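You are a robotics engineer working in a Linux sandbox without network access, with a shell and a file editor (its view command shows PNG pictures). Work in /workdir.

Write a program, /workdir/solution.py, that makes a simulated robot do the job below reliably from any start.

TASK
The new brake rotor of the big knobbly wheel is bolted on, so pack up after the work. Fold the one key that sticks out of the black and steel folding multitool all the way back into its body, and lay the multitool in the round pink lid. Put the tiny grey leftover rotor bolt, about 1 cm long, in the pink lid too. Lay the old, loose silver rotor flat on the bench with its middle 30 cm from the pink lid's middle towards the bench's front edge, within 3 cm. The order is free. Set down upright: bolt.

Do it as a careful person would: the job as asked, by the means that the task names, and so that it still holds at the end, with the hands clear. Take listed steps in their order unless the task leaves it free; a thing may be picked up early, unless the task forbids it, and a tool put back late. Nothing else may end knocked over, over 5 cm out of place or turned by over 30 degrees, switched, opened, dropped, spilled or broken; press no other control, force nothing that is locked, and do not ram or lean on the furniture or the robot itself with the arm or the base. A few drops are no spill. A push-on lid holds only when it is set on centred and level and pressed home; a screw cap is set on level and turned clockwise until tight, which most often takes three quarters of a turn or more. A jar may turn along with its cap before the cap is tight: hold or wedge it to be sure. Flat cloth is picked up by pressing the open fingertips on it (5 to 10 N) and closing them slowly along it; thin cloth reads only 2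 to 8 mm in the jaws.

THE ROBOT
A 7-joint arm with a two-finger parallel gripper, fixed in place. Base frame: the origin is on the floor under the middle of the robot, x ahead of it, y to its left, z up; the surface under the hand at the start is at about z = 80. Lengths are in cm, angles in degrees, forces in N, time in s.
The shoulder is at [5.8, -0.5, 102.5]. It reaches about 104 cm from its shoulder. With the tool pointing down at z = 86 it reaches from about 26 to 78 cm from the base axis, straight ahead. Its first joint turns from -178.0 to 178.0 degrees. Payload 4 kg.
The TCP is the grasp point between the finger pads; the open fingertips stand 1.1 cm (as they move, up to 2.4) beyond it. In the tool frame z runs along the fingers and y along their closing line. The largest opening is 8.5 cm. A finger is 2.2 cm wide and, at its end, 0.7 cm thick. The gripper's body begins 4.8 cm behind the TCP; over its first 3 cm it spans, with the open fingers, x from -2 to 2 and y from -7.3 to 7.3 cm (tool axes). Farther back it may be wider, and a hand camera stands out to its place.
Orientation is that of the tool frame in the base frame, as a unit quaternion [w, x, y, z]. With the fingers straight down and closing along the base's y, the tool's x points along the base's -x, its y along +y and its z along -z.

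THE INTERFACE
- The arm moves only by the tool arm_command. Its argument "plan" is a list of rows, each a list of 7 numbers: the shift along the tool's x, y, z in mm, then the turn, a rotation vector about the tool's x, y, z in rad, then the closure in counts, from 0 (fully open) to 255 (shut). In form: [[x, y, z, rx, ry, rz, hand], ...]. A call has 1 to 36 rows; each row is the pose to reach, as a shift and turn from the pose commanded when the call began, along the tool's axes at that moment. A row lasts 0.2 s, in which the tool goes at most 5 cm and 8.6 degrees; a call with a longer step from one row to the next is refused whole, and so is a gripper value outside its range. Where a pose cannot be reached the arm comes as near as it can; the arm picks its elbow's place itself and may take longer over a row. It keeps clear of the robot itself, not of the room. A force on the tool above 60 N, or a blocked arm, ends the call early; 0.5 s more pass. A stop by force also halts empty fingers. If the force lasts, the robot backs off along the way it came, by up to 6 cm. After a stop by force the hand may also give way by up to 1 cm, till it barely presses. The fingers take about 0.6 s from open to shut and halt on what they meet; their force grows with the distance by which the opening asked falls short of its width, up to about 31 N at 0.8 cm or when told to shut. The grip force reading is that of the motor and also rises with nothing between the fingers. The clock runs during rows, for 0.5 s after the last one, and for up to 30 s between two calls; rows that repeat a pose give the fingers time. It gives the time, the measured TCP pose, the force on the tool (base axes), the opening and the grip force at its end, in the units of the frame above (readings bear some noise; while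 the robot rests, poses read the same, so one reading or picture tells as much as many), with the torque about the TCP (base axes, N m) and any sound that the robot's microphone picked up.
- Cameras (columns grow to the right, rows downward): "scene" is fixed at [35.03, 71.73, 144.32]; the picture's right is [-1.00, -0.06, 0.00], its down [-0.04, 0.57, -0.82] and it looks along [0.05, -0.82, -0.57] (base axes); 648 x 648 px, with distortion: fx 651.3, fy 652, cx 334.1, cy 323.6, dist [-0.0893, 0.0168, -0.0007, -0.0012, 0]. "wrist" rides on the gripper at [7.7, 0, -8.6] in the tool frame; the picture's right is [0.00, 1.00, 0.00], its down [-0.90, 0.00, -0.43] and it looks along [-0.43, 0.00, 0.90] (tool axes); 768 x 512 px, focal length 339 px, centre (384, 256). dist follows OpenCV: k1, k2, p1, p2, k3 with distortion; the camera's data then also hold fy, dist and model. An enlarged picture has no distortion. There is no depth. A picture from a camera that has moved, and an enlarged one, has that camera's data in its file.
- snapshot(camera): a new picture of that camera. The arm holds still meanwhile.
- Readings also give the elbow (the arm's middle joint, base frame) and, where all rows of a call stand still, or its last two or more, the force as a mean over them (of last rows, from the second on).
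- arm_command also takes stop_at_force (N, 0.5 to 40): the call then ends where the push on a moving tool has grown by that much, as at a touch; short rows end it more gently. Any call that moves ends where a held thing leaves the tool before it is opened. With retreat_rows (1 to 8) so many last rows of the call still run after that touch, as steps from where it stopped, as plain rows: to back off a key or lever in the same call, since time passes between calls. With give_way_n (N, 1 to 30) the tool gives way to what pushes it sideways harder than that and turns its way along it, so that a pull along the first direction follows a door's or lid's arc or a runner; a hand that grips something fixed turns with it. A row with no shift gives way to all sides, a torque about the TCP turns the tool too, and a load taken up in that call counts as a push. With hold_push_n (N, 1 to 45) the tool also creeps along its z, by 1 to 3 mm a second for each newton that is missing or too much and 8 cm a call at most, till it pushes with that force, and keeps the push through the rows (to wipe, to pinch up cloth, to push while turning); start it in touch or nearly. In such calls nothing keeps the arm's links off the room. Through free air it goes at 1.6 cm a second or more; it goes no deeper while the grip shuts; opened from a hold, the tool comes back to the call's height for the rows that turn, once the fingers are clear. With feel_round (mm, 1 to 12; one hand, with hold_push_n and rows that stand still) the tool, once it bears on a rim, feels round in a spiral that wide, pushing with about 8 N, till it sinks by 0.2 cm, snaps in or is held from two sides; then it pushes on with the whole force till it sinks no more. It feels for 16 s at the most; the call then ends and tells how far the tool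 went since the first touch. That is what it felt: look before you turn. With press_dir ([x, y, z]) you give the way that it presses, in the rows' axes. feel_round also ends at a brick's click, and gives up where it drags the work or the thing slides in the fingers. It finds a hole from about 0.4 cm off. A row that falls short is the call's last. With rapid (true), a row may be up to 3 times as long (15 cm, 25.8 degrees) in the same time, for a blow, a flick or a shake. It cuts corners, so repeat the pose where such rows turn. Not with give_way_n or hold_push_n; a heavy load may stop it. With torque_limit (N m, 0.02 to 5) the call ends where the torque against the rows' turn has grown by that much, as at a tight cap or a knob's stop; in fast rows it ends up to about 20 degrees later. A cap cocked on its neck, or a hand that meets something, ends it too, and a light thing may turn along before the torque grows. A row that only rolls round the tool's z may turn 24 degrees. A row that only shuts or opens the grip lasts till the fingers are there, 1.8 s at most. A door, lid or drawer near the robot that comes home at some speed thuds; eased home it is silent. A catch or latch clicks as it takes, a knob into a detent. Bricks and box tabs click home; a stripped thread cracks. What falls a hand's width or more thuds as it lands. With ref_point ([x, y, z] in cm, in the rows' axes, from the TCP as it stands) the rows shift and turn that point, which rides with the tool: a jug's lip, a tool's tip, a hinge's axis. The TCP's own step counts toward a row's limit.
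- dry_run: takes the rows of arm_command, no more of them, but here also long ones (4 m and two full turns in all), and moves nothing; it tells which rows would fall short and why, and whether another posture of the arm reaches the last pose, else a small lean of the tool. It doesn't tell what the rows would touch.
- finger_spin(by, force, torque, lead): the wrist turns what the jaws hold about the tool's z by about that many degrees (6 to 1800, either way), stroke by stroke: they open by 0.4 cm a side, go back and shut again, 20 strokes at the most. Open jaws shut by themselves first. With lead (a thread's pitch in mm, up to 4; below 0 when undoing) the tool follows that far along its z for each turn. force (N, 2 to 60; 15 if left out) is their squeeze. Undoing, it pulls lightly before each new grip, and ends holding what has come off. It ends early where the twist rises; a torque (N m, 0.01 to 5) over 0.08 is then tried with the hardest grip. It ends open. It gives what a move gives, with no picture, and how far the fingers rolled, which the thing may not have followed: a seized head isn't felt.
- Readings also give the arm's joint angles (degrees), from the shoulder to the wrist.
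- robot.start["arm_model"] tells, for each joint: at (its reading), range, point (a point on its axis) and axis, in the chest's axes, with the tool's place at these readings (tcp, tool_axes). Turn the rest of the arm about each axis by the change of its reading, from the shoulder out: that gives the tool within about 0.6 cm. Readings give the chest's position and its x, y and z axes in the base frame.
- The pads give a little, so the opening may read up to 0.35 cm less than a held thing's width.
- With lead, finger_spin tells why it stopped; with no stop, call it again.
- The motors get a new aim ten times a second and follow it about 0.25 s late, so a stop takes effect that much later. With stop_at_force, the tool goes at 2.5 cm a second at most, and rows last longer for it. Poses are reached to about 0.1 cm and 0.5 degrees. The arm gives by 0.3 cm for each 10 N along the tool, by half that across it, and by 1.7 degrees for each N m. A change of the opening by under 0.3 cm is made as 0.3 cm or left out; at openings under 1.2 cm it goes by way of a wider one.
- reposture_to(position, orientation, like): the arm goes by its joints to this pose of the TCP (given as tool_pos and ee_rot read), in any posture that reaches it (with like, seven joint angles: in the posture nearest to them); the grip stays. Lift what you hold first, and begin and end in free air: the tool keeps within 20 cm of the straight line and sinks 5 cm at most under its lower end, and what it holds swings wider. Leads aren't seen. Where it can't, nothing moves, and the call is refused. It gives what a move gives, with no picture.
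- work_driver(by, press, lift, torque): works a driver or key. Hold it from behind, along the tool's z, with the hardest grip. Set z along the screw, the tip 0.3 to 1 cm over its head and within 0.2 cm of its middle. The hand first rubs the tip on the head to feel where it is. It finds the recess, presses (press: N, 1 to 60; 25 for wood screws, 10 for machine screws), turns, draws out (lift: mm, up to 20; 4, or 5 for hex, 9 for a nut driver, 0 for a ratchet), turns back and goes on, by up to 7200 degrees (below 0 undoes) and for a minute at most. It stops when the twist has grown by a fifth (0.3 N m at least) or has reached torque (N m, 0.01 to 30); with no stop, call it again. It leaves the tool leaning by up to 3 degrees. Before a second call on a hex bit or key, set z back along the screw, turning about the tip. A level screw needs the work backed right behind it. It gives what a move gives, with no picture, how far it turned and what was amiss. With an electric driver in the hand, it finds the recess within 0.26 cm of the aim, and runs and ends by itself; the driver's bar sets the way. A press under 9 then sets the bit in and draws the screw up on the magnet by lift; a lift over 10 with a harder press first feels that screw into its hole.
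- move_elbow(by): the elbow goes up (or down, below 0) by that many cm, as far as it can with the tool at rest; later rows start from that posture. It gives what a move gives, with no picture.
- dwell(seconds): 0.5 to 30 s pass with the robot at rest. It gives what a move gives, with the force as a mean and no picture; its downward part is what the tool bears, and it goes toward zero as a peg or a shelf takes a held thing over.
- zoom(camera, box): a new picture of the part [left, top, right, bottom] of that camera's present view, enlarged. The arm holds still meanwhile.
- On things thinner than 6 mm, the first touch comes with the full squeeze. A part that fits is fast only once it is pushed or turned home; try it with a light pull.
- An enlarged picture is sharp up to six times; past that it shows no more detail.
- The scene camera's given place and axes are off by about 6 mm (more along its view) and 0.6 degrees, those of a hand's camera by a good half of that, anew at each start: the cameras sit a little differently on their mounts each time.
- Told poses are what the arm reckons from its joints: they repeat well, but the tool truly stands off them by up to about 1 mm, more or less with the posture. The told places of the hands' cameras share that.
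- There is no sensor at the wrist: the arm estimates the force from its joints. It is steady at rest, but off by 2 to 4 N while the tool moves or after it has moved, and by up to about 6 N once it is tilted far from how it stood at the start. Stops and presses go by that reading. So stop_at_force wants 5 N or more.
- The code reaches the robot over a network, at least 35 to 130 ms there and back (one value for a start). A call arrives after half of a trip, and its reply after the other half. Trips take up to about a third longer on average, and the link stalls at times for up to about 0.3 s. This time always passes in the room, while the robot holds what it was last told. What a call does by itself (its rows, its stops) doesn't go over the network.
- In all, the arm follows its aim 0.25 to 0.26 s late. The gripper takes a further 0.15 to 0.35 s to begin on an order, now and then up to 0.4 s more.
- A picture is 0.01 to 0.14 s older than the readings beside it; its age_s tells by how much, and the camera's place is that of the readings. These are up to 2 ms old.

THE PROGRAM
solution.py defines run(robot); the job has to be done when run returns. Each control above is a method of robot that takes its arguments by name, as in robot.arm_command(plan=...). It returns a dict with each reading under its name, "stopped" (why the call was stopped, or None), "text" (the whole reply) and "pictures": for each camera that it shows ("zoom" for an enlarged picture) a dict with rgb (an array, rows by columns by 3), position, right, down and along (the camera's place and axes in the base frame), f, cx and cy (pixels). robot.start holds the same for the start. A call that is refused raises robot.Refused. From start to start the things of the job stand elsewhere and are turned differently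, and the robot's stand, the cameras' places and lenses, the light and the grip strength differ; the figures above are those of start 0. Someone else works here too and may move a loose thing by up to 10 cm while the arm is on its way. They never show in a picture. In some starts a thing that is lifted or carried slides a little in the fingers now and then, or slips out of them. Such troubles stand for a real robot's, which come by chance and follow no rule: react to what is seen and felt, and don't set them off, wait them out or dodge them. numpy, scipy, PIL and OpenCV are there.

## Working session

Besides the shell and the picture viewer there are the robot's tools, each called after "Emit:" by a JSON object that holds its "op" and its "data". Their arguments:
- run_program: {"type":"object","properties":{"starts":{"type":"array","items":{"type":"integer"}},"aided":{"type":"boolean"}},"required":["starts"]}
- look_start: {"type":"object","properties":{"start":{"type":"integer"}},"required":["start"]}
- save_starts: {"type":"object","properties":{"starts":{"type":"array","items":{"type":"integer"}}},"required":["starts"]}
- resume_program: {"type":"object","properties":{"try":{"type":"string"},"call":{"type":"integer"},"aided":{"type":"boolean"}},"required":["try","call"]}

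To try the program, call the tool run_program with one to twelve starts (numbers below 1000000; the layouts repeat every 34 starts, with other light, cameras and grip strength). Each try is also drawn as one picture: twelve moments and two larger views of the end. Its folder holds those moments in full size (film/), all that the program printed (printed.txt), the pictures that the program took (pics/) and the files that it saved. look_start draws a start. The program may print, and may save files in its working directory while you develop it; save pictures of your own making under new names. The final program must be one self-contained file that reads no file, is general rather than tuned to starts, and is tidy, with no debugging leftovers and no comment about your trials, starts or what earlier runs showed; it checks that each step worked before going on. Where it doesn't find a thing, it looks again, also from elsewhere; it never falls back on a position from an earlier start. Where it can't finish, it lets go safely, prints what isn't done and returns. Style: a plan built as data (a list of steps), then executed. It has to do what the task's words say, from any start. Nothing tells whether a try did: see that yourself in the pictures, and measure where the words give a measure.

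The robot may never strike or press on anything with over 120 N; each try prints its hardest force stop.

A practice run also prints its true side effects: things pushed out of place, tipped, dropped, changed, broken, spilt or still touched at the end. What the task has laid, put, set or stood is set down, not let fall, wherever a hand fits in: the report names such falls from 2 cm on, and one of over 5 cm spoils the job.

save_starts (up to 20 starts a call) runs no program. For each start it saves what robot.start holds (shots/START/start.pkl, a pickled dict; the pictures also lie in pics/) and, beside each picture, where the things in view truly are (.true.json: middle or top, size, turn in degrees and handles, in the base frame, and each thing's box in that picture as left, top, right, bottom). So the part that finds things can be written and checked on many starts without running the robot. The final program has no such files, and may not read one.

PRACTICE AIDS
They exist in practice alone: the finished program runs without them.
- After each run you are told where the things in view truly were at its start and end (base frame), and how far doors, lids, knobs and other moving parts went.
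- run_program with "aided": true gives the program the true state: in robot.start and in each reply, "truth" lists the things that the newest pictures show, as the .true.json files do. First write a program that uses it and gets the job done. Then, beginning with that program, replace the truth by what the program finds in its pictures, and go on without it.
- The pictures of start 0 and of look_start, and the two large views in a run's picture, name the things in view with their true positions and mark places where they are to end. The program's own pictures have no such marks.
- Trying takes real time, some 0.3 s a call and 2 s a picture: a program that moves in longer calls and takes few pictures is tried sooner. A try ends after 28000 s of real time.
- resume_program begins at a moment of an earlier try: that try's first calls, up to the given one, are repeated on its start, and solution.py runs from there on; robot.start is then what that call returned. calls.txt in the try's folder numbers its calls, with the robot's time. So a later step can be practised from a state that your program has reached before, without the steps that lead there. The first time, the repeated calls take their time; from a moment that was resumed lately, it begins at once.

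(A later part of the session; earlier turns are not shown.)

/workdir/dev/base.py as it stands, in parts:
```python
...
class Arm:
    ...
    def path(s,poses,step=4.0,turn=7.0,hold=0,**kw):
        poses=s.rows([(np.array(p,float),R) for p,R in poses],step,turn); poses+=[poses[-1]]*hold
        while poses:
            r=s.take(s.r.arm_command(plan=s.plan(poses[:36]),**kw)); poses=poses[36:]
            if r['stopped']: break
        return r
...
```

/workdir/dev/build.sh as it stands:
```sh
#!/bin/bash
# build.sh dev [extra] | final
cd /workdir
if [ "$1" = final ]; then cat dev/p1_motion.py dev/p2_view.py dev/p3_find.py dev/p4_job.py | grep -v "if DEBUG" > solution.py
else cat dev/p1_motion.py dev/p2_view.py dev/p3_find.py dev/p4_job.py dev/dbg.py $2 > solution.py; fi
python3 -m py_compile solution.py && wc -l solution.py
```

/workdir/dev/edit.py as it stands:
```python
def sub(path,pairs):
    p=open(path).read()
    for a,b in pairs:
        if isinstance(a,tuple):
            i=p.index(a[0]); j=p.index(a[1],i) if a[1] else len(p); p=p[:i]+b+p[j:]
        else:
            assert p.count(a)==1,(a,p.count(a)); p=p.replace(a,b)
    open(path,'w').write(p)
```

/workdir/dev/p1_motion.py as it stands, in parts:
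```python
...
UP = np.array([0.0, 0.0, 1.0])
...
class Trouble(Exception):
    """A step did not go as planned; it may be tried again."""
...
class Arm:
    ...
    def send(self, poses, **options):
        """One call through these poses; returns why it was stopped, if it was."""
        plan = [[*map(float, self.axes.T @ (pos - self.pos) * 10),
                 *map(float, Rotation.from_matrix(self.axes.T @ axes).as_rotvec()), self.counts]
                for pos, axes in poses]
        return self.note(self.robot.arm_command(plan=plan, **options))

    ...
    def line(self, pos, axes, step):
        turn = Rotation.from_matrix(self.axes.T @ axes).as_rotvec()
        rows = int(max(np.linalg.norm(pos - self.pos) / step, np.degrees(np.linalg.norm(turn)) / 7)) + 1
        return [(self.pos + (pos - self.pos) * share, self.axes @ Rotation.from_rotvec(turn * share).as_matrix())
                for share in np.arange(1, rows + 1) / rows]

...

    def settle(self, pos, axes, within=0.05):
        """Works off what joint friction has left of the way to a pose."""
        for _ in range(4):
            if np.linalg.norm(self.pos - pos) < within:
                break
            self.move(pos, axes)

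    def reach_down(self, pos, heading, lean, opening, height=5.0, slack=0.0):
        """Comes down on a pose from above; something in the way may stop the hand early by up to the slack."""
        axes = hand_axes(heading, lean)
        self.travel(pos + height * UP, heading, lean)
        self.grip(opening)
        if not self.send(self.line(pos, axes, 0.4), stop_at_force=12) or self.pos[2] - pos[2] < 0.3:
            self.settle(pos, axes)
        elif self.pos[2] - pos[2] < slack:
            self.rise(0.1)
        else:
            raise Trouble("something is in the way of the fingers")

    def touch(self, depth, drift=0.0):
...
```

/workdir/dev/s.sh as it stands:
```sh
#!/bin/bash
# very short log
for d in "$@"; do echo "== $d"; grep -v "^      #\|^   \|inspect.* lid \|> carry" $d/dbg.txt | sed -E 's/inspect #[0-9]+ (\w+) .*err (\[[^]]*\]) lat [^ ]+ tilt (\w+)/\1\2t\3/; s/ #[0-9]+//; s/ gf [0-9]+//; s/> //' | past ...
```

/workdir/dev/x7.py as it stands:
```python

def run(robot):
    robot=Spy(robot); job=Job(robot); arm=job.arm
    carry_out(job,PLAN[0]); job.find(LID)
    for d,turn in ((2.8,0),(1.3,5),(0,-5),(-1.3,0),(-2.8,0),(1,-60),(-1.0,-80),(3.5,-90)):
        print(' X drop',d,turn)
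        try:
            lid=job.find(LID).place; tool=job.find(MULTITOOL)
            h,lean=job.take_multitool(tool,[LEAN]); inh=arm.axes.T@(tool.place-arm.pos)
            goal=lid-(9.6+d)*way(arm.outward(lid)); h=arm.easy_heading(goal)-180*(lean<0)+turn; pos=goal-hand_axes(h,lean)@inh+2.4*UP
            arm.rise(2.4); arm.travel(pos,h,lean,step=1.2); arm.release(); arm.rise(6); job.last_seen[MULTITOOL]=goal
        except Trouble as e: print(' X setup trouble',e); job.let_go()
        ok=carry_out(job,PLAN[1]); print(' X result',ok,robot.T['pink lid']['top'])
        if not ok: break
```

Emit:
{"op": "run_program", "data": {"starts": [2], "aided": true}}

```text
start 2: the program ran to its end; ended at 687 s after 430 calls; force stops 0; side effects: none; picture: runs/028_start2/film.png
truly, at the start (base frame, cm): star key middle [40.1, 40.4, 81.4], turned to 152.0 degrees (shut 0.0, open 180.0); folding multitool middle [38.0, 44.4, 80.7], turned -71.0 degrees; pink lid top [77.3, 38.1, 80.2], turned -45.0 degrees; spare bolt middle [51.8, 13.4, 80.5], turned -115.0 degrees; slotted brake rotor middle [35.3, 63.7, 80.1], turned -45.0 degrees; front bench boards top [31.8, 38.9, 80.0], turned -45.0 degrees; three millimetre key middle [37.3, 42.1, 80.7], turned to -0.0 degrees (shut 0.0, open 180.0); cross-head key middle [38.3, 42.6, 80.7], turned to -0.0 degrees (shut 0.0, open 180.0); four millimetre key middle [36.7, 45.6, 80.7], turned to -0.0 degrees (shut 0.0, open 180.0); five millimetre key middle [37.8, 45.6, 80.7], turned to -0.0 degrees (shut 0.0, open 180.0); thinnest hex key middle [38.5, 46.8, 80.7], turned to -0.0 degrees (shut 0.0, open 180.0)
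truly, at the end (base frame, cm): star key middle [76.0, 37.2, 80.9], turned to -0.0 degrees (shut 0.0, open 180.0); folding multitool middle [77.4, 38.4, 80.9], turned -166.0 degrees; pink lid top [77.8, 35.9, 80.2], turned -42.0 degrees; spare bolt middle [51.8, 13.4, 80.5], turned -115.0 degrees; slotted brake rotor middle [35.3, 63.7, 80.1], turned -45.0 degrees; front bench boards top [31.8, 38.9, 80.0], turned -45.0 degrees; cross-head key middle [75.6, 38.2, 80.9], turned to -0.0 degrees (shut 0.0, open 180.0); three millimetre key middle [75.2, 39.2, 80.9], turned to -0.0 degrees (shut 0.0, open 180.0); five millimetre key middle [78.7, 38.4, 80.9], turned to -0.0 degrees (shut 0.0, open 180.0); four millimetre key middle [78.7, 39.5, 80.9], turned to -0.0 degrees (shut 0.0, open 180.0); thinnest hex key middle [79.8, 37.6, 80.9], turned to -0.0 degrees (shut 0.0, open 180.0); pink tub lid middle [77.8, 35.9, 80.6], turned -42.0 degrees; cable adjuster middle [82.7, 47.5, 80.4], turned 176.0 degrees; combination pliers middle [89.6, 32.1, 80.5], turned -128.0 degrees; pliers handle middle [90.7, 30.6, 80.5], turned to -0.0 degrees (shut 0.0, open 32.0); long cap bolt middle [94.3, 31.0, 80.3], turned -122.0 degrees
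truly, parts that move: star key turns from 0 (shut) to 180 (open) degrees: 152 at the start, -0 to 152.1 on the way, -0 at the end; three millimetre key turns from 0 (shut) to 180 (open) degrees: -0 at the start, -0 to -0 on the way, -0 at the end; cross-head key turns from 0 (shut) to 180 (open) degrees: -0 at the start, -0 to -0 on the way, -0 at the end; four millimetre key turns from 0 (shut) to 180 (open) degrees: -0 at the start, -0 to -0 on the way, -0 at the end; five millimetre key turns from 0 (shut) to 180 (open) degrees: -0 at the start, -0 to -0 on the way, -0 at the end; thinnest hex key turns from 0 (shut) to 180 (open) degrees: -0 at the start, -0 to -0 on the way, -0 at the end; mountain bike axle turns from 0 (shut) to 360 (open) degrees: -0 at the start, -0 to -0 on the way, -0 at the end; pliers handle turns from 0 (shut) to 32 (open) degrees: 0 at the start, 0 to 0 on the way, -0 at the end
Working on 'the multitool lies in the lid': the hand fell short by 2.4 cm (out of reach).
```

```bash
cd /workdir; dev/s.sh runs/028_start2 | sed 's/; X drop/\nX drop/g; s/ key -*0.[0-9]//g; s/take_multitool; //g' | tail -n +3 | cut -c1-900
```

```text
X drop 2.8 0; multitool[-0.06 0.03]t0 dyaw 0.2; took 3.89; multitool[0.46 0.02]t19 dyaw -0.5; took 4.16; touch 0.02; multitool[-0.03 0.03]t0 dyaw -0.4; X result True [77.4, 38.1, 80.2]
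X drop 1.3 5; multitool[-0.03 0.01]t0 dyaw -0.5; took 3.89; multitool[0.72 0.15]t12 dyaw 1.8; took 3.97; touch -0.35; multitool[ 0.02 -0.02]t0 dyaw -0.2; X result True [77.4, 37.8, 80.2]
X drop 0 -5; multitool[-0.01 -0.02]t0 dyaw -0.1; took 3.89; multitool[1.41 0.21]t15 dyaw 1.0; took 3.93;Working on 'the multitool lies in the lid': the hand fell short by 2.4 cm (out of reach).; let_go; touch 1.50; multitool[0.35 0.11]t15 dyaw 0.8; took 3.93; touch 0.17; multitool[ 0.01 -0.01]t0 dyaw 0.0; X result True [77.9, 36.0, 80.2]
X drop -1.3 0; multitool[-0.01 -0.03]t0 dyaw -0.0; took 3.93; multitool[1.14 0.31]t12 dyaw -0.0; took 3.93; touch -0.01; multitool[-0.07 -0.01]t0 dyaw -0.1; X result True [77.9, 35.9, 80.2]
X drop -2.8 0; multitool[-0.14 -0.05]t0 dyaw -0.2; took 3.89; multitool[1. 0.14]t9 dyaw -1.1; took 3.93; touch 0.01; multitool[-0.07 -0.06]t0 dyaw -0.0; X result True [77.8, 35.8, 80.2]
X drop 1 -60; multitool[ 0.01 -0.02]t0 dyaw 0.1; took 3.89; multitool[0.49 0.06]t18 dyaw -0.3; took 4.16; touch 0.05; multitool[-0.09 -0.05]t0 dyaw -0.8; X result True [77.6, 35.9, 80.2]
X drop -1.0 -80; multitool[ 0. -0.04]t0 dyaw -0.7; took 3.93; X setup trouble the hand fell short by 1.1 cm (out of reach); let_go; touch 1.07; multitool[0.32 0.08]t18 dyaw 0.3; took 4.16; touch 0.20; multitool[-0.09 -0.03]t0 dyaw 179.7; X result True [77.9, 36.0, 80.2]
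X drop 3.5 -90; multitool[-0.14 -0.06]t0 dyaw 179.7; took 3.89; multitool[0.14 0.04]t0 dyaw -1.4; took 3.89; touch 0.01; multitool[-0.06 -0.08]t0 dyaw -0.6; X result True [77.8, 35.9, 80.2]
```

```bash
cd /workdir; grep -B11 -A3 "fell short by 2.4" runs/028_start2/dbg.txt | cut -c1-140; grep -B3 "fell short by 1.1" runs/028_start2/dbg.txt | cut -c1-140
```

```text
      #181 t272 arm rows2  p[68.74, 33.08, 87.81] F[-1.3, 0.5, 1.3] op8.53 gf0 j[18, 51, -28, 70, 44, 46, 131] 
      #182 t274 arm rows2  p[68.71, 33.06, 87.76] F[-0.9, -1.0, 1.6] op5.61 gf0 j[18, 51, -28, 70, 44, 46, 131] 
      #183 t277 arm rows13 12 p[68.69, 33.1, 83.4] F[0.9, 2.5, 7.3] op5.65 gf1 j[19, 54, -25, 73, 46, 40, 127] 
      #184 t277 arm rows1  p[68.73, 33.3, 83.29] F[1.0, 2.2, 10.1] op5.71 gf2 j[19, 54, -25, 73, 47, 40, 127] 
      #185 t278 arm rows1  p[68.73, 33.35, 83.24] F[-0.4, 1.6, 15.1] op5.75 gf4 j[19, 54, -25, 73, 47, 40, 127] 
      #186 t279 arm rows1  p[68.71, 33.23, 83.27] F[-1.2, 4.5, 18.0] op5.75 gf6 j[19, 54, -25, 73, 46, 40, 127] 
      #187 t280 arm rows1  p[68.71, 33.23, 83.23] F[-2.8, 7.3, 21.6] op5.80 gf7 j[19, 54, -25, 73, 47, 40, 127] 
      #188 t281 arm rows2  p[68.84, 32.84, 83.62] F[-2.9, 2.7, 27.3] op3.93 gf42 j[19, 53, -25, 73, 47, 40, 127] 
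  took 3.93 gf 42
  > carry #188
      #189 t283 arm rows7  p[68.59, 32.33, 83.73] F[-0.7, 4.2, 2.6] op3.93 gf42 j[19, 53, -25, 72, 46, 43, 128] 
Working on 'the multitool lies in the lid': the hand fell short by 2.4 cm (out of reach).
  > let_go #189
      #190 t287 arm rows36 9 p[68.57, 32.3, 83.72] F[-1.4, 1.4, 1.8] op3.93 gf42 j[19, 53, -25, 72, 46, 42, 128] stopped in row 17: the forc
  touch 1.50
      #352 t523 arm rows2  p[76.32, 37.35, 85.24] F[-0.8, 2.3, -1.5] op3.93 gf42 j[27, 62, -9, 45, 20, 50, 154] 
      #353 t531 arm rows36  p[51.57, 23.46, 85.17] F[-0.6, 4.0, -1.2] op3.93 gf42 j[59, 47, 32, 84, 2, 59, 76] 
      #354 t535 arm rows17  p[68.57, 32.32, 85.04] F[-3.0, 1.0, -2.5] op3.93 gf42 j[38, 80, 29, 3, -4, 103, 80] 
 X setup trouble the hand fell short by 1.1 cm (out of reach)
```

```bash
cd /workdir; python3 - <<'EOF'
import sys; sys.path.insert(0,'dev')
from edit import sub
sub('dev/p1_motion.py',[
(("        if not self.send(self.line(pos, axes, 0.4)","        else:\n            raise Trouble(\"something is in the way"),
'''        stopped = self.send(self.line(pos, axes, 0.4), stop_at_force=12)
        short = self.pos[2] - pos[2]
        if short < 0.3:
            self.settle(pos, axes)
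        elif short < slack:
            self.send([(self.pos + (0.1 if stopped else 0.1 + short) * UP, axes)])
'''),
("        for _ in range(4):\n            if np.linalg.norm(self.pos - pos) < within:","        for _ in range(3):\n            if np.linalg.norm(self.pos - pos) < within:"),
("def settle(self, pos, axes, within=0.05):","def settle(self, pos, axes, within=0.07):"),
])
EOF
dev/build.sh dev
```

```text
978 solution.py
```

Emit:
{"op": "run_program", "data": {"starts": [35,37,38,40,41,43,44,46,47,48,49,50], "aided": true}}

```text
start 35: the program ran to its end; ended at 298 s after 182 calls; force stops 0; side effects: none; picture: runs/029_start35/film.png
truly, at the start (base frame, cm): star key middle [62.0, 20.6, 81.4], turned to 152.0 degrees (shut 0.0, open 180.0); folding multitool middle [65.4, 17.8, 80.7], turned 130.0 degrees; pink lid top [73.8, 34.5, 80.2], turned -45.0 degrees; spare bolt middle [42.2, 9.0, 80.5], turned 21.0 degrees; slotted brake rotor middle [31.8, 60.1, 80.1], turned -45.0 degrees; front bench boards top [28.3, 35.4, 80.0], turned -45.0 degrees; cross-head key middle [64.5, 19.3, 80.7], turned to -0.0 degrees (shut 0.0, open 180.0); three millimetre key middle [65.2, 20.1, 80.7], turned to -0.0 degrees (shut 0.0, open 180.0); thinnest hex key middle [65.7, 15.2, 80.7], turned to -0.0 degrees (shut 0.0, open 180.0); five millimetre key middle [66.0, 16.6, 80.7], turned to -0.0 degrees (shut 0.0, open 180.0); four millimetre key middle [67.0, 17.1, 80.7], turned to -0.0 degrees (shut 0.0, open 180.0); pink tub lid middle [73.8, 34.5, 80.6], turned -45.0 degrees
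truly, at the end (base frame, cm): star key middle [72.1, 35.8, 80.9], turned to -0.0 degrees (shut 0.0, open 180.0); folding multitool middle [73.4, 37.0, 80.9], turned -166.0 degrees; pink lid top [73.8, 34.5, 80.2], turned -45.0 degrees; spare bolt middle [74.6, 30.9, 80.7], turned 29.0 degrees; slotted brake rotor middle [52.7, 13.2, 80.1], turned -41.0 degrees; front bench boards top [28.3, 35.4, 80.0], turned -45.0 degrees
truly, parts that move: star key turns from 0 (shut) to 180 (open) degrees: 152 at the start, -0 to 152 on the way, -0 at the end; cross-head key turns from 0 (shut) to 180 (open) degrees: -0 at the start, -0 to -0 on the way, -0 at the end; three millimetre key turns from 0 (shut) to 180 (open) degrees: -0 at the start, -0 to -0 on the way, -0 at the end; thinnest hex key turns from 0 (shut) to 180 (open) degrees: -0 at the start, -0 to -0 on the way, -0 at the end; five millimetre key turns from 0 (shut) to 180 (open) degrees: -0 at the start, -0 to -0 on the way, -0 at the end; four millimetre key turns from 0 (shut) to 180 (open) degrees: -0 at the start, -0 to -0 on the way, -0 at the end; pliers handle turns from 0 (shut) to 32 (open) degrees: 0 at the start, 0 to 0 on the way, 0 at the end; inner race turns from 0 (shut) to 360 (open) degrees: 0 at the start, 0 to 0 on the way, 0 at the end
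All done.
time 298 calls 182

start 37: the program ran to its end; ended at 291 s after 168 calls; force stops 0; side effects: none; picture: runs/029_start37/film.png
truly, at the start (base frame, cm): star key middle [38.2, 46.8, 81.4], turned to 152.0 degrees (shut 0.0, open 180.0); folding multitool middle [40.8, 43.2, 80.7], turned 115.0 degrees; pink lid top [77.3, 38.1, 80.2], turned -45.0 degrees; spare bolt middle [46.0, 22.6, 80.5], turned -64.0 degrees; slotted brake rotor middle [35.3, 63.7, 80.1], turned -45.0 degrees; front bench boards top [31.8, 38.9, 80.0], turned -45.0 degrees; thinnest hex key middle [40.5, 40.7, 80.7], turned to -0.0 degrees (shut 0.0, open 180.0); five millimetre key middle [41.1, 42.0, 80.7], turned to -0.0 degrees (shut 0.0, open 180.0); four millimetre key middle [42.2, 42.2, 80.7], turned to -0.0 degrees (shut 0.0, open 180.0); cross-head key middle [40.3, 44.9, 80.7], turned to -0.0 degrees (shut 0.0, open 180.0); three millimetre key middle [41.2, 45.5, 80.7], turned to -0.0 degrees (shut 0.0, open 180.0)
truly, at the end (base frame, cm): star key middle [75.4, 39.1, 80.9], turned to -0.0 degrees (shut 0.0, open 180.0); folding multitool middle [76.7, 40.3, 80.9], turned -165.0 degrees; pink lid top [77.3, 38.0, 80.2], turned -45.0 degrees; spare bolt middle [78.2, 34.4, 80.7], turned -67.0 degrees; slotted brake rotor middle [55.9, 16.6, 80.1], turned -41.0 degrees; front bench boards top [31.8, 38.9, 80.0], turned -45.0 degrees
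truly, parts that move: star key turns from 0 (shut) to 180 (open) degrees: 152 at the start, -0 to 152.1 on the way, -0 at the end; thinnest hex key turns from 0 (shut) to 180 (open) degrees: -0 at the start, -0 to -0 on the way, -0 at the end; five millimetre key turns from 0 (shut) to 180 (open) degrees: -0 at the start, -0 to -0 on the way, -0 at the end; four millimetre key turns from 0 (shut) to 180 (open) degrees: -0 at the start, -0 to -0 on the way, -0 at the end; cross-head key turns from 0 (shut) to 180 (open) degrees: -0 at the start, -0 to -0 on the way, -0 at the end; three millimetre key turns from 0 (shut) to 180 (open) degrees: -0 at the start, -0 to -0 on the way, -0 at the end; pliers handle turns from 0 (shut) to 32 (open) degrees: 0 at the start, 0 to 0 on the way, 0 at the end; inner race turns from 0 (shut) to 360 (open) degrees: 0 at the start, 0 to 0 on the way, 0 at the end
Working on 'the key is folded into the multitool': it slipped out of the fingers.
All done.
time 291 calls 168

start 38: the program ran to its end; ended at 273 s after 152 calls; force stops 0; side effects: none; picture: runs/029_start38/film.png
truly, at the start (base frame, cm): star key middle [50.7, 27.1, 81.4], turned to 152.0 degrees (shut 0.0, open 180.0); folding multitool middle [47.1, 29.7, 80.7], turned -46.0 degrees; pink lid top [77.4, 38.0, 80.2], turned -45.0 degrees; spare bolt middle [49.6, 11.9, 80.5], turned -124.0 degrees; slotted brake rotor middle [35.9, 63.0, 80.1], turned 133.0 degrees; front bench boards top [31.8, 38.9, 80.0], turned -45.0 degrees; three millimetre key middle [47.4, 27.4, 80.7], turned to -0.0 degrees (shut 0.0, open 180.0); cross-head key middle [48.1, 28.2, 80.7], turned to -0.0 degrees (shut 0.0, open 180.0); four millimetre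 key middle [45.4, 30.3, 80.7], turned to -0.0 degrees (shut 0.0, open 180.0); five millimetre key middle [46.4, 30.8, 80.7], turned to -0.0 degrees (shut 0.0, open 180.0); thinnest hex key middle [46.6, 32.2, 80.7], turned to -0.0 degrees (shut 0.0, open 180.0)
truly, at the end (base frame, cm): star key middle [75.4, 39.2, 80.9], turned to -0.0 degrees (shut 0.0, open 180.0); folding multitool middle [76.8, 40.4, 80.9], turned -165.0 degrees; pink lid top [77.3, 38.0, 80.2], turned -45.0 degrees; spare bolt middle [78.1, 34.4, 80.7], turned -113.0 degrees; slotted brake rotor middle [56.2, 16.8, 80.1], turned 139.0 degrees; front bench boards top [31.8, 38.9, 80.0], turned -45.0 degrees
truly, parts that move: star key turns from 0 (shut) to 180 (open) degrees: 152 at the start, -0 to 152.2 on the way, -0 at the end; three millimetre key turns from 0 (shut) to 180 (open) degrees: -0 at the start, -0 to -0 on the way, -0 at the end; cross-head key turns from 0 (shut) to 180 (open) degrees: -0 at the start, -0 to -0 on the way, -0 at the end; four millimetre key turns from 0 (shut) to 180 (open) degrees: -0 at the start, -0 to -0 on the way, -0 at the end; five millimetre key turns from 0 (shut) to 180 (open) degrees: -0 at the start, -0 to -0 on the way, -0 at the end; thinnest hex key turns from 0 (shut) to 180 (open) degrees: -0 at the start, -0 to -0 on the way, -0 at the end; pliers handle turns from 0 (shut) to 32 (open) degrees: 0 at the start, 0 to 0 on the way, 0 at the end; mountain bike axle turns from 0 (shut) to 360 (open) degrees: -0 at the start, -0 to -0 on the way, -0 at the end
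All done.
time 273 calls 152

start 40: the program ran to its end; ended at 177 s after 271 calls; force stops 0; side effects: none; picture: runs/029_start40/film.png
truly, at the start (base frame, cm): star key middle [28.8, 34.1, 81.4], turned to 152.0 degrees (shut 0.0, open 180.0); folding multitool middle [24.3, 34.5, 80.7], turned -15.0 degrees; pink lid top [73.8, 34.5, 80.2], turned -45.0 degrees; spare bolt middle [37.9, 27.0, 80.5], turned 0.0 degrees; slotted brake rotor middle [31.8, 60.1, 80.1], turned -45.0 degrees; front bench boards top [28.3, 35.4, 80.0], turned -45.0 degrees; three millimetre key middle [25.8, 32.7, 80.7], turned to -0.0 degrees (shut 0.0, open 180.0); cross-head key middle [25.9, 33.8, 80.7], turned to -0.0 degrees (shut 0.0, open 180.0); five millimetre key middle [23.2, 35.1, 80.7], turned to -0.0 degrees (shut 0.0, open 180.0); four millimetre key middle [22.6, 34.1, 80.7], turned to -0.0 degrees (shut 0.0, open 180.0); thinnest hex key middle [22.6, 36.4, 80.7], turned to -0.0 degrees (shut 0.0, open 180.0); pink tub lid middle [73.8, 34.5, 80.6], turned -45.0 degrees; rotor bolt middle [59.5, 65.0, 115.3], turned -43.0 degrees; rotor bolt middle [60.8, 64.6, 117.1], turned -43.0 degrees; rotor bolt middle [58.0, 66.5, 115.4], turned -43.0 degrees; wavy brake rotor middle [59.1, 66.0, 117.3], turned -43.0 degrees
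truly, at the end (base frame, cm): star key middle [28.8, 34.1, 81.4], turned to 152.0 degrees (shut 0.0, open 180.0); folding multitool middle [24.3, 34.5, 80.7], turned -15.0 degrees; pink lid top [73.8, 34.5, 80.2], turned -45.0 degrees; spare bolt middle [37.9, 27.0, 80.5], turned 0.0 degrees; slotted brake rotor middle [31.8, 60.1, 80.1], turned -45.0 degrees; front bench boards top [28.3, 35.4, 80.0], turned -45.0 degrees
truly, parts that move: star key turns from 0 (shut) to 180 (open) degrees: 152 at the start, 152 to 152 on the way, 152 at the end; three millimetre key turns from 0 (shut) to 180 (open) degrees: -0 at the start, -0 to -0 on the way, -0 at the end; cross-head key turns from 0 (shut) to 180 (open) degrees: -0 at the start, -0 to -0 on the way, -0 at the end; five millimetre key turns from 0 (shut) to 180 (open) degrees: -0 at the start, -0 to -0 on the way, -0 at the end; four millimetre key turns from 0 (shut) to 180 (open) degrees: -0 at the start, -0 to -0 on the way, -0 at the end; thinnest hex key turns from 0 (shut) to 180 (open) degrees: -0 at the start, -0 to -0 on the way, -0 at the end
s in the lid': the hand fell short by 2.5 cm (out of reach).
Working on 'the multitool lies in the lid': the hand fell short by 2.4 cm (out of reach).
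Working on 'the multitool lies in the lid': the hand fell short by 2.4 cm (out of reach).
Working on 'the multitool lies in the lid': the hand fell short by 2.3 cm (out of reach).
Working on 'the multitool lies in the lid': the hand fell short by 2.3 cm (out of reach).
Working on 'the bolt stands in the lid': the hand fell short by 2.3 cm (out of reach).
Working on 'the bolt stands in the lid': the hand fell short by 2.4 cm (out of reach).
Working on 'the bolt stands in the lid': the hand fell short by 2.4 cm (out of reach).
Working on 'the bolt stands in the lid': the hand fell short by 2.3 cm (out of reach).
Working on 'the bolt stands in the lid': the hand fell short by 2.2 cm (out of reach).
Working on 'the bolt stands in the lid': the hand fell short by 2.2 cm (out of reach).
Working on 'the bolt stands in the lid': the hand fell short by 2.3 cm (out of reach).
Working on 'the bolt stands in the lid': the hand fell short by 2.3 cm (out of reach).
Working on 'the bolt stands in the lid': the hand fell short by 2.4 cm (out of reach).
Working on 'the bolt stands in the lid': the hand fell short by 2.3 cm (out of reach).
Working on 'the bolt stands in the lid': the hand fell short by 2.2 cm (out of reach).
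Working on 'the bolt stands in the lid': the hand fell short by 2.2 cm (out of reach).
Working on 'the bolt stands in the lid': the hand fell short by 2.1 cm (out of reach).
Working on 'the bolt stands in the lid': the hand fell short by 2.2 cm (out of reach).
Working on 'the bolt stands in the lid': the hand fell short by 2.1 cm (out of reach).
Working on 'the rotor lies 30 cm in front of the lid': the hand fell short by 2.1 cm (out of reach).
Working on 'the rotor lies 30 cm in front of the lid': the hand fell short by 2.4 cm (out of reach).
Working on 'the rotor lies 30 cm in front of the lid': the hand fell short by 2.6 cm (out of reach).
Working on 'the rotor lies 30 cm in front of the lid': the hand fell short by 2.5 cm (out of reach).
Working on 'the rotor lies 30 cm in front of the lid': the hand fell short by 2.5 cm (out of reach).
Working on 'the rotor lies 30 cm in front of the lid': the hand fell short by 2.3 cm (out of reach).
Not done: the key is folded into the multitool; the multitool lies in the lid; the bolt stands in the lid; the rotor lies 30 cm in front of the lid.
time 177 calls 197

start 41: the program ran to its end; ended at 274 s after 157 calls; force stops 0; side effects: none; picture: runs/029_start41/film.png
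truly, at the start (base frame, cm): star key middle [54.7, -21.8, 81.4], turned to 152.0 degrees (shut 0.0, open 180.0); folding multitool middle [53.5, -17.5, 80.7], turned -85.0 degrees; pink lid top [71.6, -27.8, 80.2], turned -90.0 degrees; spare bolt middle [47.5, -11.0, 80.5], turned 159.0 degrees; slotted brake rotor middle [60.0, 20.0, 80.1], turned -90.0 degrees; front bench boards top [40.0, 5.0, 80.0], turned -90.0 degrees; thinnest hex key middle [54.6, -15.2, 80.7], turned to -0.0 degrees (shut 0.0, open 180.0); four millimetre key middle [52.6, -16.0, 80.7], turned to -0.0 degrees (shut 0.0, open 180.0); five millimetre key middle [53.7, -16.2, 80.7], turned to -0.0 degrees (shut 0.0, open 180.0); rotor bolt middle [83.1, 3.8, 115.3], turned -88.0 degrees; wavy brake rotor middle [83.4, 4.8, 117.3], turned -88.0 degrees; rotor bolt middle [83.6, 2.6, 117.1], turned -88.0 degrees; three millimetre key middle [52.3, -19.5, 80.7], turned to -0.0 degrees (shut 0.0, open 180.0); cross-head key middle [53.4, -19.3, 80.7], turned to -0.0 degrees (shut 0.0, open 180.0); mountain bike wheel middle [86.3, 4.9, 116.5], turned -88.0 degrees; mountain bike axle middle [87.9, 5.0, 116.0], turned to -0.0 degrees (shut 0.0, open 360.0)
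truly, at the end (base frame, cm): star key middle [71.3, -25.6, 80.9], turned to -0.0 degrees (shut 0.0, open 180.0); folding multitool middle [73.1, -25.9, 80.9], turned 144.0 degrees; pink lid top [71.5, -27.8, 80.2], turned -90.0 degrees; spare bolt middle [69.4, -30.7, 80.7], turned 149.0 degrees; slotted brake rotor middle [41.7, -27.8, 80.1], turned -86.0 degrees; front bench boards top [40.0, 5.0, 80.0], turned -90.0 degrees; cross-head key middle [71.8, -24.6, 80.9], turned to -0.0 degrees (shut 0.0, open 180.0); three millimetre key middle [72.3, -23.7, 80.9], turned to -0.0 degrees (shut 0.0, open 180.0); pink tub lid middle [71.5, -27.8, 80.6], turned -90.0 degrees
truly, parts that move: star key turns from 0 (shut) to 180 (open) degrees: 152 at the start, -0 to 152.2 on the way, -0 at the end; thinnest hex key turns from 0 (shut) to 180 (open) degrees: -0 at the start, -0 to -0 on the way, -0 at the end; four millimetre key turns from 0 (shut) to 180 (open) degrees: -0 at the start, -0 to -0 on the way, -0 at the end; five millimetre key turns from 0 (shut) to 180 (open) degrees: -0 at the start, -0 to -0 on the way, -0 at the end; three millimetre key turns from 0 (shut) to 180 (open) degrees: -0 at the start, -0 to -0 on the way, -0 at the end; cross-head key turns from 0 (shut) to 180 (open) degrees: -0 at the start, -0 to -0 on the way, -0 at the end; mountain bike axle turns from 0 (shut) to 360 (open) degrees: -0 at the start, -0 to -0 on the way, -0 at the end; wheel cassette turns from 0 (shut) to 360 (open) degrees: 0 at the start, 0 to 0 on the way, 0 at the end
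All done.
time 274 calls 157

start 43: the program ran to its end; ended at 427 s after 226 calls; force stops 0; side effects: none; picture: runs/029_start43/film.png
truly, at the start (base frame, cm): star key middle [44.2, 18.3, 81.4], turned to 152.0 degrees (shut 0.0, open 180.0); folding multitool middle [47.2, 21.6, 80.7], turned -143.0 degrees; pink lid top [77.3, 38.1, 80.2], turned -45.0 degrees; spare bolt middle [55.2, 14.9, 80.5], turned -25.0 degrees; slotted brake rotor middle [35.3, 63.7, 80.1], turned -45.0 degrees; front bench boards top [31.8, 38.9, 80.0], turned -45.0 degrees; three millimetre key middle [44.8, 21.5, 80.7], turned to -0.0 degrees (shut 0.0, open 180.0); cross-head key middle [45.6, 20.7, 80.7], turned to -0.0 degrees (shut 0.0, open 180.0); four millimetre key middle [47.9, 23.2, 80.7], turned to -0.0 degrees (shut 0.0, open 180.0); five millimetre key middle [48.3, 22.1, 80.7], turned to -0.0 degrees (shut 0.0, open 180.0); thinnest hex key middle [49.7, 21.8, 80.7], turned to -0.0 degrees (shut 0.0, open 180.0)
truly, at the end (base frame, cm): star key middle [75.5, 39.6, 80.9], turned to -0.0 degrees (shut 0.0, open 180.0); folding multitool middle [76.9, 40.8, 80.9], turned -165.0 degrees; pink lid top [77.4, 38.3, 80.2], turned -45.0 degrees; spare bolt middle [78.2, 34.8, 80.7], turned -5.0 degrees; slotted brake rotor middle [56.1, 17.0, 80.1], turned -42.0 degrees
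truly, parts that move: star key turns from 0 (shut) to 180 (open) degrees: 152 at the start, 0 to 152.1 on the way, -0 at the end; three millimetre key turns from 0 (shut) to 180 (open) degrees: -0 at the start, -0 to -0 on the way, -0 at the end; cross-head key turns from 0 (shut) to 180 (open) degrees: -0 at the start, -0 to -0 on the way, -0 at the end; four millimetre key turns from 0 (shut) to 180 (open) degrees: -0 at the start, -0 to -0 on the way, -0 at the end; five millimetre key turns from 0 (shut) to 180 (open) degrees: -0 at the start, -0 to -0 on the way, -0 at the end; thinnest hex key turns from 0 (shut) to 180 (open) degrees: -0 at the start, -0 to -0 on the way, -0 at the end; pliers handle turns from 0 (shut) to 32 (open) degrees: 0 at the start, 0 to 0 on the way, 0 at the end; mountain bike axle turns from 0 (shut) to 360 (open) degrees: -0 at the start, -0 to -0 on the way, -0 at the end
All done.
time 427 calls 226

start 44: the program ran to its end; ended at 264 s after 154 calls; force stops 0; side effects: none; picture: runs/029_start44/film.png
truly, at the start (base frame, cm): star key middle [39.1, 43.3, 81.4], turned to 152.0 degrees (shut 0.0, open 180.0); folding multitool middle [43.2, 41.4, 80.7], turned 144.0 degrees; pink lid top [73.8, 34.5, 80.2], turned -45.0 degrees; spare bolt middle [56.5, 21.9, 80.5], turned 116.0 degrees; slotted brake rotor middle [30.2, 61.0, 80.1], turned -49.0 degrees; front bench boards top [28.3, 35.4, 80.0], turned -45.0 degrees; cross-head key middle [41.9, 42.6, 80.7], turned to -0.0 degrees (shut 0.0, open 180.0); three millimetre key middle [42.4, 43.6, 80.7], turned to -0.0 degrees (shut 0.0, open 180.0)
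truly, at the end (base frame, cm): star key middle [72.0, 35.6, 80.9], turned to -0.0 degrees (shut 0.0, open 180.0); folding multitool middle [73.4, 36.8, 80.9], turned -166.0 degrees; pink lid top [73.8, 34.5, 80.2], turned -45.0 degrees; spare bolt middle [74.8, 31.0, 80.7], turned 118.0 degrees; slotted brake rotor middle [52.8, 13.5, 80.1], turned -52.0 degrees; front bench boards top [28.3, 35.4, 80.0], turned -45.0 degrees
truly, parts that move: star key turns from 0 (shut) to 180 (open) degrees: 152 at the start, -0 to 152.1 on the way, -0 at the end; cross-head key turns from 0 (shut) to 180 (open) degrees: -0 at the start, -0 to -0 on the way, -0 at the end; three millimetre key turns from 0 (shut) to 180 (open) degrees: -0 at the start, -0 to -0 on the way, -0 at the end; five millimetre key turns from 0 (shut) to 180 (open) degrees: -0 at the start, -0 to -0 on the way, -0 at the end; thinnest hex key turns from 0 (shut) to 180 (open) degrees: -0 at the start, -0 to -0 on the way, -0 at the end; four millimetre key turns from 0 (shut) to 180 (open) degrees: -0 at the start, -0 to -0 on the way, -0 at the end; pliers handle turns from 0 (shut) to 32 (open) degrees: 0 at the start, 0 to 0 on the way, 0 at the end; mountain bike axle turns from 0 (shut) to 360 (open) degrees: -0 at the start, -0 to -0 on the way, -0 at the end
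All done.
time 264 calls 154

start 46: the program ran to its end; ended at 647 s after 383 calls; force stops 0; side effects: none; picture: runs/029_start46/film.png
truly, at the start (base frame, cm): star key middle [60.3, 14.8, 81.4], turned to 152.0 degrees (shut 0.0, open 180.0); folding multitool middle [56.5, 17.2, 80.7], turned -43.0 degrees; pink lid top [80.9, 34.5, 80.2], turned -45.0 degrees; spare bolt middle [47.4, 30.5, 80.5], turned -85.0 degrees; slotted brake rotor middle [38.9, 60.1, 80.1], turned -45.0 degrees; front bench boards top [35.3, 35.4, 80.0], turned -45.0 degrees; four millimetre key middle [54.8, 17.7, 80.7], turned to -0.0 degrees (shut 0.0, open 180.0); thinnest hex key middle [55.8, 19.7, 80.7], turned to -0.0 degrees (shut 0.0, open 180.0); five millimetre key middle [55.8, 18.3, 80.7], turned to -0.0 degrees (shut 0.0, open 180.0); three millimetre key middle [57.0, 14.9, 80.7], turned to -0.0 degrees (shut 0.0, open 180.0); cross-head key middle [57.6, 15.8, 80.7], turned to -0.0 degrees (shut 0.0, open 180.0)
truly, at the end (base frame, cm): star key middle [79.1, 35.9, 80.9], turned to -0.0 degrees (shut 0.0, open 180.0); folding multitool middle [80.5, 37.1, 80.9], turned -168.0 degrees; pink lid top [80.8, 34.5, 80.2], turned -45.0 degrees; spare bolt middle [81.5, 30.9, 80.7], turned -8.0 degrees; slotted brake rotor middle [59.5, 13.5, 80.1], turned -41.0 degrees; front bench boards top [35.3, 35.4, 80.0], turned -45.0 degrees
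truly, parts that move: star key turns from 0 (shut) to 180 (open) degrees: 152 at the start, -0 to 152.1 on the way, -0 at the end; four millimetre key turns from 0 (shut) to 180 (open) degrees: -0 at the start, -0 to -0 on the way, -0 at the end; thinnest hex key turns from 0 (shut) to 180 (open) degrees: -0 at the start, -0 to -0 on the way, -0 at the end; five millimetre key turns from 0 (shut) to 180 (open) degrees: -0 at the start, -0 to -0 on the way, -0 at the end; three millimetre key turns from 0 (shut) to 180 (open) degrees: -0 at the start, -0 to -0 on the way, -0 at the end; cross-head key turns from 0 (shut) to 180 (open) degrees: -0 at the start, -0 to -0 on the way, -0 at the end; pliers handle turns from 0 (shut) to 32 (open) degrees: 0 at the start, 0 to 0 on the way, 0 at the end; spanner jaw slides from 0 (shut) to 26 (open) mm: 12 at the start, 12 to 12 on the way, 12 at the end
Working on 'the bolt stands in the lid': the fingers missed it and read 0.0 cm.
Working on 'the key is folded into the multitool': the multitool is nowhere to be seen.
Working on 'the multitool lies in the lid': the multitool is nowhere to be seen.
Not done: the key is folded into the multitool; the multitool lies in the lid.
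time 647 calls 383

start 47: the program ran to its end; ended at 1772 s after 992 calls; force stops 0; side effects: spare bolt tipped; pink lid was pushed out of place; picture: runs/029_start47/film.png
truly, at the start (base frame, cm): star key middle [56.1, 23.5, 81.4], turned to 152.0 degrees (shut 0.0, open 180.0); folding multitool middle [51.6, 23.8, 80.7], turned -14.0 degrees; pink lid top [77.3, 31.0, 80.2], turned -45.0 degrees; spare bolt middle [41.0, 21.2, 80.5], turned 40.0 degrees; slotted brake rotor middle [35.3, 56.6, 80.1], turned -45.0 degrees; front bench boards top [31.8, 31.8, 80.0], turned -45.0 degrees; thinnest hex key middle [49.9, 25.6, 80.7], turned to -0.0 degrees (shut 0.0, open 180.0); four millimetre key middle [49.9, 23.4, 80.7], turned to -0.0 degrees (shut 0.0, open 180.0); five millimetre key middle [50.5, 24.4, 80.7], turned to -0.0 degrees (shut 0.0, open 180.0); cross-head key middle [53.2, 23.1, 80.7], turned to -0.0 degrees (shut 0.0, open 180.0); three millimetre key middle [53.1, 22.0, 80.7], turned to -0.0 degrees (shut 0.0, open 180.0); rotor bolt middle [64.3, 61.0, 117.1], turned -43.0 degrees; wavy brake rotor middle [62.6, 62.4, 117.3], turned -43.0 degrees
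truly, at the end (base frame, cm): star key middle [62.3, 29.6, 80.9], turned to -0.0 degrees (shut 0.0, open 180.0); folding multitool middle [64.1, 29.8, 80.9], turned 163.0 degrees; pink lid top [63.3, 27.4, 80.2], turned -73.0 degrees; spare bolt middle [55.4, 27.0, 80.5], turned 16.0 degrees; slotted brake rotor middle [42.3, 6.1, 80.1], turned -46.0 degrees; front bench boards top [31.8, 31.8, 80.0], turned -45.0 degrees; pink tub lid middle [63.3, 27.4, 80.6], turned -73.0 degrees; cross-head key middle [62.5, 30.6, 80.9], turned to -0.0 degrees (shut 0.0, open 180.0); thinnest hex key middle [65.8, 27.9, 80.9], turned to -0.0 degrees (shut 0.0, open 180.0); five millimetre key middle [65.3, 29.2, 80.9], turned to -0.0 degrees (shut 0.0, open 180.0); three millimetre key middle [62.7, 31.7, 80.9], turned to -0.0 degrees (shut 0.0, open 180.0); four millimetre key middle [65.9, 30.2, 80.9], turned to -0.0 degrees (shut 0.0, open 180.0)
truly, parts that move: star key turns from 0 (shut) to 180 (open) degrees: 152 at the start, -0 to 152.2 on the way, -0 at the end; thinnest hex key turns from 0 (shut) to 180 (open) degrees: -0 at the start, -0 to -0 on the way, -0 at the end; four millimetre key turns from 0 (shut) to 180 (open) degrees: -0 at the start, -0 to -0 on the way, -0 at the end; five millimetre key turns from 0 (shut) to 180 (open) degrees: -0 at the start, -0 to -0 on the way, -0 at the end; cross-head key turns from 0 (shut) to 180 (open) degrees: -0 at the start, -0 to -0 on the way, -0 at the end; three millimetre key turns from 0 (shut) to 180 (open) degrees: -0 at the start, -0 to -0 on the way, -0 at the end; mountain bike axle turns from 0 (shut) to 360 (open) degrees: -0 at the start, -0 to -0 on the way, -0 at the end; pliers handle turns from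 0 (shut) to 32 (open) degrees: 0 at the start, 0 to 0 on the way, 0 at the end
he fingers.
Working on 'the bolt stands in the lid': something is in the way of the fingers.
Working on 'the bolt stands in the lid': something is in the way of the fingers.
Working on 'the bolt stands in the lid': something is in the way of the fingers.
Working on 'the bolt stands in the lid': something is in the way of the fingers.
Working on 'the bolt stands in the lid': something is in the way of the fingers.
Working on 'the bolt stands in the lid': something is in the way of the fingers.
Working on 'the bolt stands in the lid': something is in the way of the fingers.
Working on 'the bolt stands in the lid': something is in the way of the fingers.
Working on 'the bolt stands in the lid': something is in the way of the fingers.
Working on 'the bolt stands in the lid': something is in the way of the fingers.
Working on 'the bolt stands in the lid': something is in the way of the fingers.
Working on 'the bolt stands in the lid': something is in the way of the fingers.
Working on 'the bolt stands in the lid': something is in the way of the fingers.
Working on 'the bolt stands in the lid': something is in the way of the fingers.
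Working on 'the bolt stands in the lid': something is in the way of the fingers.
Working on 'the bolt stands in the lid': something is in the way of the fingers.
Working on 'the bolt stands in the lid': something is in the way of the fingers.
Working on 'the bolt stands in the lid': something is in the way of the fingers.
Working on 'the bolt stands in the lid': something is in the way of the fingers.
Working on 'the bolt stands in the lid': something is in the way of the fingers.
Working on 'the bolt stands in the lid': something is in the way of the fingers.
Working on 'the bolt stands in the lid': something is in the way of the fingers.
Working on 'the bolt stands in the lid': something is in the way of the fingers.
Working on 'the bolt stands in the lid': something is in the way of the fingers.
Working on 'the bolt stands in the lid': something is in the way of the fingers.
Working on 'the bolt stands in the lid': something is in the way of the fingers.
Working on 'the bolt stands in the lid': something is in the way of the fingers.
Working on 'the bolt stands in the lid': something is in the way of the fingers.
Working on 'the bolt stands in the lid': something is in the way of the fingers.
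Working on 'the bolt stands in the lid': something is in the way of the fingers.
Not done: the bolt stands in the lid.
time 1772 calls 992

start 48: the program ran to its end; ended at 291 s after 164 calls; force stops 0; side effects: none; picture: runs/029_start48/film.png
truly, at the start (base frame, cm): star key middle [59.7, 25.2, 81.4], turned to 152.0 degrees (shut 0.0, open 180.0); folding multitool middle [56.9, 21.7, 80.7], turned 41.0 degrees; pink lid top [73.8, 34.5, 80.2], turned -45.0 degrees; spare bolt middle [40.5, 20.3, 80.5], turned -80.0 degrees; slotted brake rotor middle [31.8, 60.1, 80.1], turned -45.0 degrees; front bench boards top [28.3, 35.4, 80.0], turned -45.0 degrees; thinnest hex key middle [54.4, 21.3, 80.7], turned to -0.0 degrees (shut 0.0, open 180.0); four millimetre key middle [56.3, 20.1, 80.7], turned to -0.0 degrees (shut 0.0, open 180.0); five millimetre key middle [55.8, 21.1, 80.7], turned to -0.0 degrees (shut 0.0, open 180.0); cross-head key middle [58.4, 22.7, 80.7], turned to -0.0 degrees (shut 0.0, open 180.0); three millimetre key middle [59.3, 22.0, 80.7], turned to -0.0 degrees (shut 0.0, open 180.0)
truly, at the end (base frame, cm): star key middle [72.0, 35.8, 80.9], turned to -0.0 degrees (shut 0.0, open 180.0); folding multitool middle [73.3, 37.0, 80.9], turned -166.0 degrees; pink lid top [73.8, 34.5, 80.2], turned -45.0 degrees; spare bolt middle [74.6, 31.1, 80.7], turned -87.0 degrees; slotted brake rotor middle [52.9, 13.4, 80.1], turned -41.0 degrees; front bench boards top [28.3, 35.4, 80.0], turned -45.0 degrees
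truly, parts that move: star key turns from 0 (shut) to 180 (open) degrees: 152 at the start, -0 to 152.1 on the way, -0 at the end; thinnest hex key turns from 0 (shut) to 180 (open) degrees: -0 at the start, -0 to -0 on the way, -0 at the end; four millimetre key turns from 0 (shut) to 180 (open) degrees: -0 at the start, -0 to -0 on the way, -0 at the end; five millimetre key turns from 0 (shut) to 180 (open) degrees: -0 at the start, -0 to -0 on the way, -0 at the end; cross-head key turns from 0 (shut) to 180 (open) degrees: -0 at the start, -0 to -0 on the way, -0 at the end; three millimetre key turns from 0 (shut) to 180 (open) degrees: -0 at the start, -0 to -0 on the way, -0 at the end; pliers handle turns from 0 (shut) to 32 (open) degrees: 0 at the start, 0 to 0 on the way, 0 at the end; inner race turns from 0 (shut) to 360 (open) degrees: 0 at the start, 0 to 0 on the way, 0 at the end
All done.
time 291 calls 164

start 49: the program ran to its end; ended at 257 s after 151 calls; force stops 0; side effects: none; picture: runs/029_start49/film.png
truly, at the start (base frame, cm): star key middle [35.6, -23.9, 81.4], turned to 152.0 degrees (shut 0.0, open 180.0); folding multitool middle [31.7, -26.1, 80.7], turned 19.0 degrees; pink lid top [71.6, -27.8, 80.2], turned -90.0 degrees; spare bolt middle [45.7, -37.1, 80.5], turned -129.0 degrees; slotted brake rotor middle [60.0, 20.0, 80.1], turned -90.0 degrees; front bench boards top [40.0, 5.0, 80.0], turned -90.0 degrees; rotor bolt middle [83.1, 3.8, 115.3], turned -88.0 degrees; wavy brake rotor middle [83.4, 4.8, 117.3], turned -88.0 degrees; rotor bolt middle [83.6, 2.6, 117.1], turned -88.0 degrees; mountain bike wheel middle [86.3, 4.9, 116.5], turned -88.0 degrees; mountain bike axle middle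 [87.9, 5.0, 116.0], turned to -0.0 degrees (shut 0.0, open 360.0); wheel cassette middle [92.0, 5.1, 114.9], turned to 0.0 degrees (shut 0.0, open 360.0); cross-head key middle [33.4, -25.8, 80.7], turned to -0.0 degrees (shut 0.0, open 180.0); pink tub lid middle [71.6, -27.8, 80.6], turned -90.0 degrees; three millimetre key middle [34.0, -26.7, 80.7], turned to -0.0 degrees (shut 0.0, open 180.0); five millimetre key middle [30.4, -26.3, 80.7], turned to -0.0 degrees (shut 0.0, open 180.0)
truly, at the end (base frame, cm): star key middle [71.2, -25.5, 80.9], turned to -0.0 degrees (shut 0.0, open 180.0); folding multitool middle [73.0, -25.8, 80.9], turned 144.0 degrees; pink lid top [71.5, -27.8, 80.2], turned -90.0 degrees; spare bolt middle [69.4, -30.8, 80.7], turned -111.0 degrees; slotted brake rotor middle [41.3, -27.8, 80.1], turned -86.0 degrees; front bench boards top [40.0, 5.0, 80.0], turned -90.0 degrees; cross-head key middle [71.7, -24.5, 80.9], turned to -0.0 degrees (shut 0.0, open 180.0); three millimetre key middle [72.2, -23.5, 80.9], turned to -0.0 degrees (shut 0.0, open 180.0); pink tub lid middle [71.5, -27.8, 80.6], turned -90.0 degrees
truly, parts that move: star key turns from 0 (shut) to 180 (open) degrees: 152 at the start, -0 to 152.2 on the way, -0 at the end; mountain bike axle turns from 0 (shut) to 360 (open) degrees: -0 at the start, -0 to -0 on the way, -0 at the end; wheel cassette turns from 0 (shut) to 360 (open) degrees: 0 at the start, 0 to 0 on the way, 0 at the end; cross-head key turns from 0 (shut) to 180 (open) degrees: -0 at the start, -0 to -0 on the way, -0 at the end; three millimetre key turns from 0 (shut) to 180 (open) degrees: -0 at the start, -0 to -0 on the way, -0 at the end; five millimetre key turns from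 0 (shut) to 180 (open) degrees: -0 at the start, -0 to -0 on the way, -0 at the end; four millimetre key turns from 0 (shut) to 180 (open) degrees: -0 at the start, -0 to -0 on the way, -0 at the end; thinnest hex key turns from 0 (shut) to 180 (open) degrees: -0 at the start, -0 to -0 on the way, -0 at the end
All done.
time 257 calls 151

start 50: the program ran to its end; ended at 277 s after 156 calls; force stops 0; side effects: none; picture: runs/029_start50/film.png
truly, at the start (base frame, cm): star key middle [30.9, 22.6, 81.4], turned to 152.0 degrees (shut 0.0, open 180.0); folding multitool middle [32.7, 26.7, 80.7], turned -124.0 degrees; pink lid top [73.8, 34.5, 80.2], turned -45.0 degrees; spare bolt middle [58.1, 1.6, 80.5], turned 60.0 degrees; slotted brake rotor middle [31.8, 60.1, 80.1], turned -45.0 degrees; front bench boards top [28.3, 35.4, 80.0], turned -45.0 degrees; three millimetre key middle [30.5, 25.8, 80.7], turned to -0.0 degrees (shut 0.0, open 180.0); four millimetre key middle [32.9, 28.4, 80.7], turned to -0.0 degrees (shut 0.0, open 180.0); cross-head key middle [31.5, 25.4, 80.7], turned to -0.0 degrees (shut 0.0, open 180.0); five millimetre key middle [33.7, 27.6, 80.7], turned to -0.0 degrees (shut 0.0, open 180.0)
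truly, at the end (base frame, cm): star key middle [71.7, 35.9, 80.9], turned to 0.4 degrees (shut 0.0, open 180.0); folding multitool middle [73.1, 37.1, 80.9], turned -166.0 degrees; pink lid top [73.7, 34.5, 80.2], turned -45.0 degrees; spare bolt middle [74.5, 31.0, 80.7], turned 83.0 degrees; slotted brake rotor middle [52.1, 13.5, 80.1], turned -41.0 degrees; front bench boards top [28.3, 35.4, 80.0], turned -45.0 degrees
truly, parts that move: star key turns from 0 (shut) to 180 (open) degrees: 152 at the start, 0.4 to 152 on the way, 0.4 at the end; three millimetre key turns from 0 (shut) to 180 (open) degrees: -0 at the start, -0 to -0 on the way, -0 at the end; four millimetre key turns from 0 (shut) to 180 (open) degrees: -0 at the start, -0 to -0 on the way, -0 at the end; cross-head key turns from 0 (shut) to 180 (open) degrees: -0 at the start, -0 to -0 on the way, -0 at the end; five millimetre key turns from 0 (shut) to 180 (open) degrees: -0 at the start, -0 to -0 on the way, -0 at the end; thinnest hex key turns from 0 (shut) to 180 (open) degrees: -0 at the start, -0 to -0 on the way, -0 at the end; pliers handle turns from 0 (shut) to 32 (open) degrees: 0 at the start, 0 to 0 on the way, 0 at the end; inner race turns from 0 (shut) to 360 (open) degrees: 0 at the start, 0 to 0 on the way, 0 at the end
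All done.
time 277 calls 156
```

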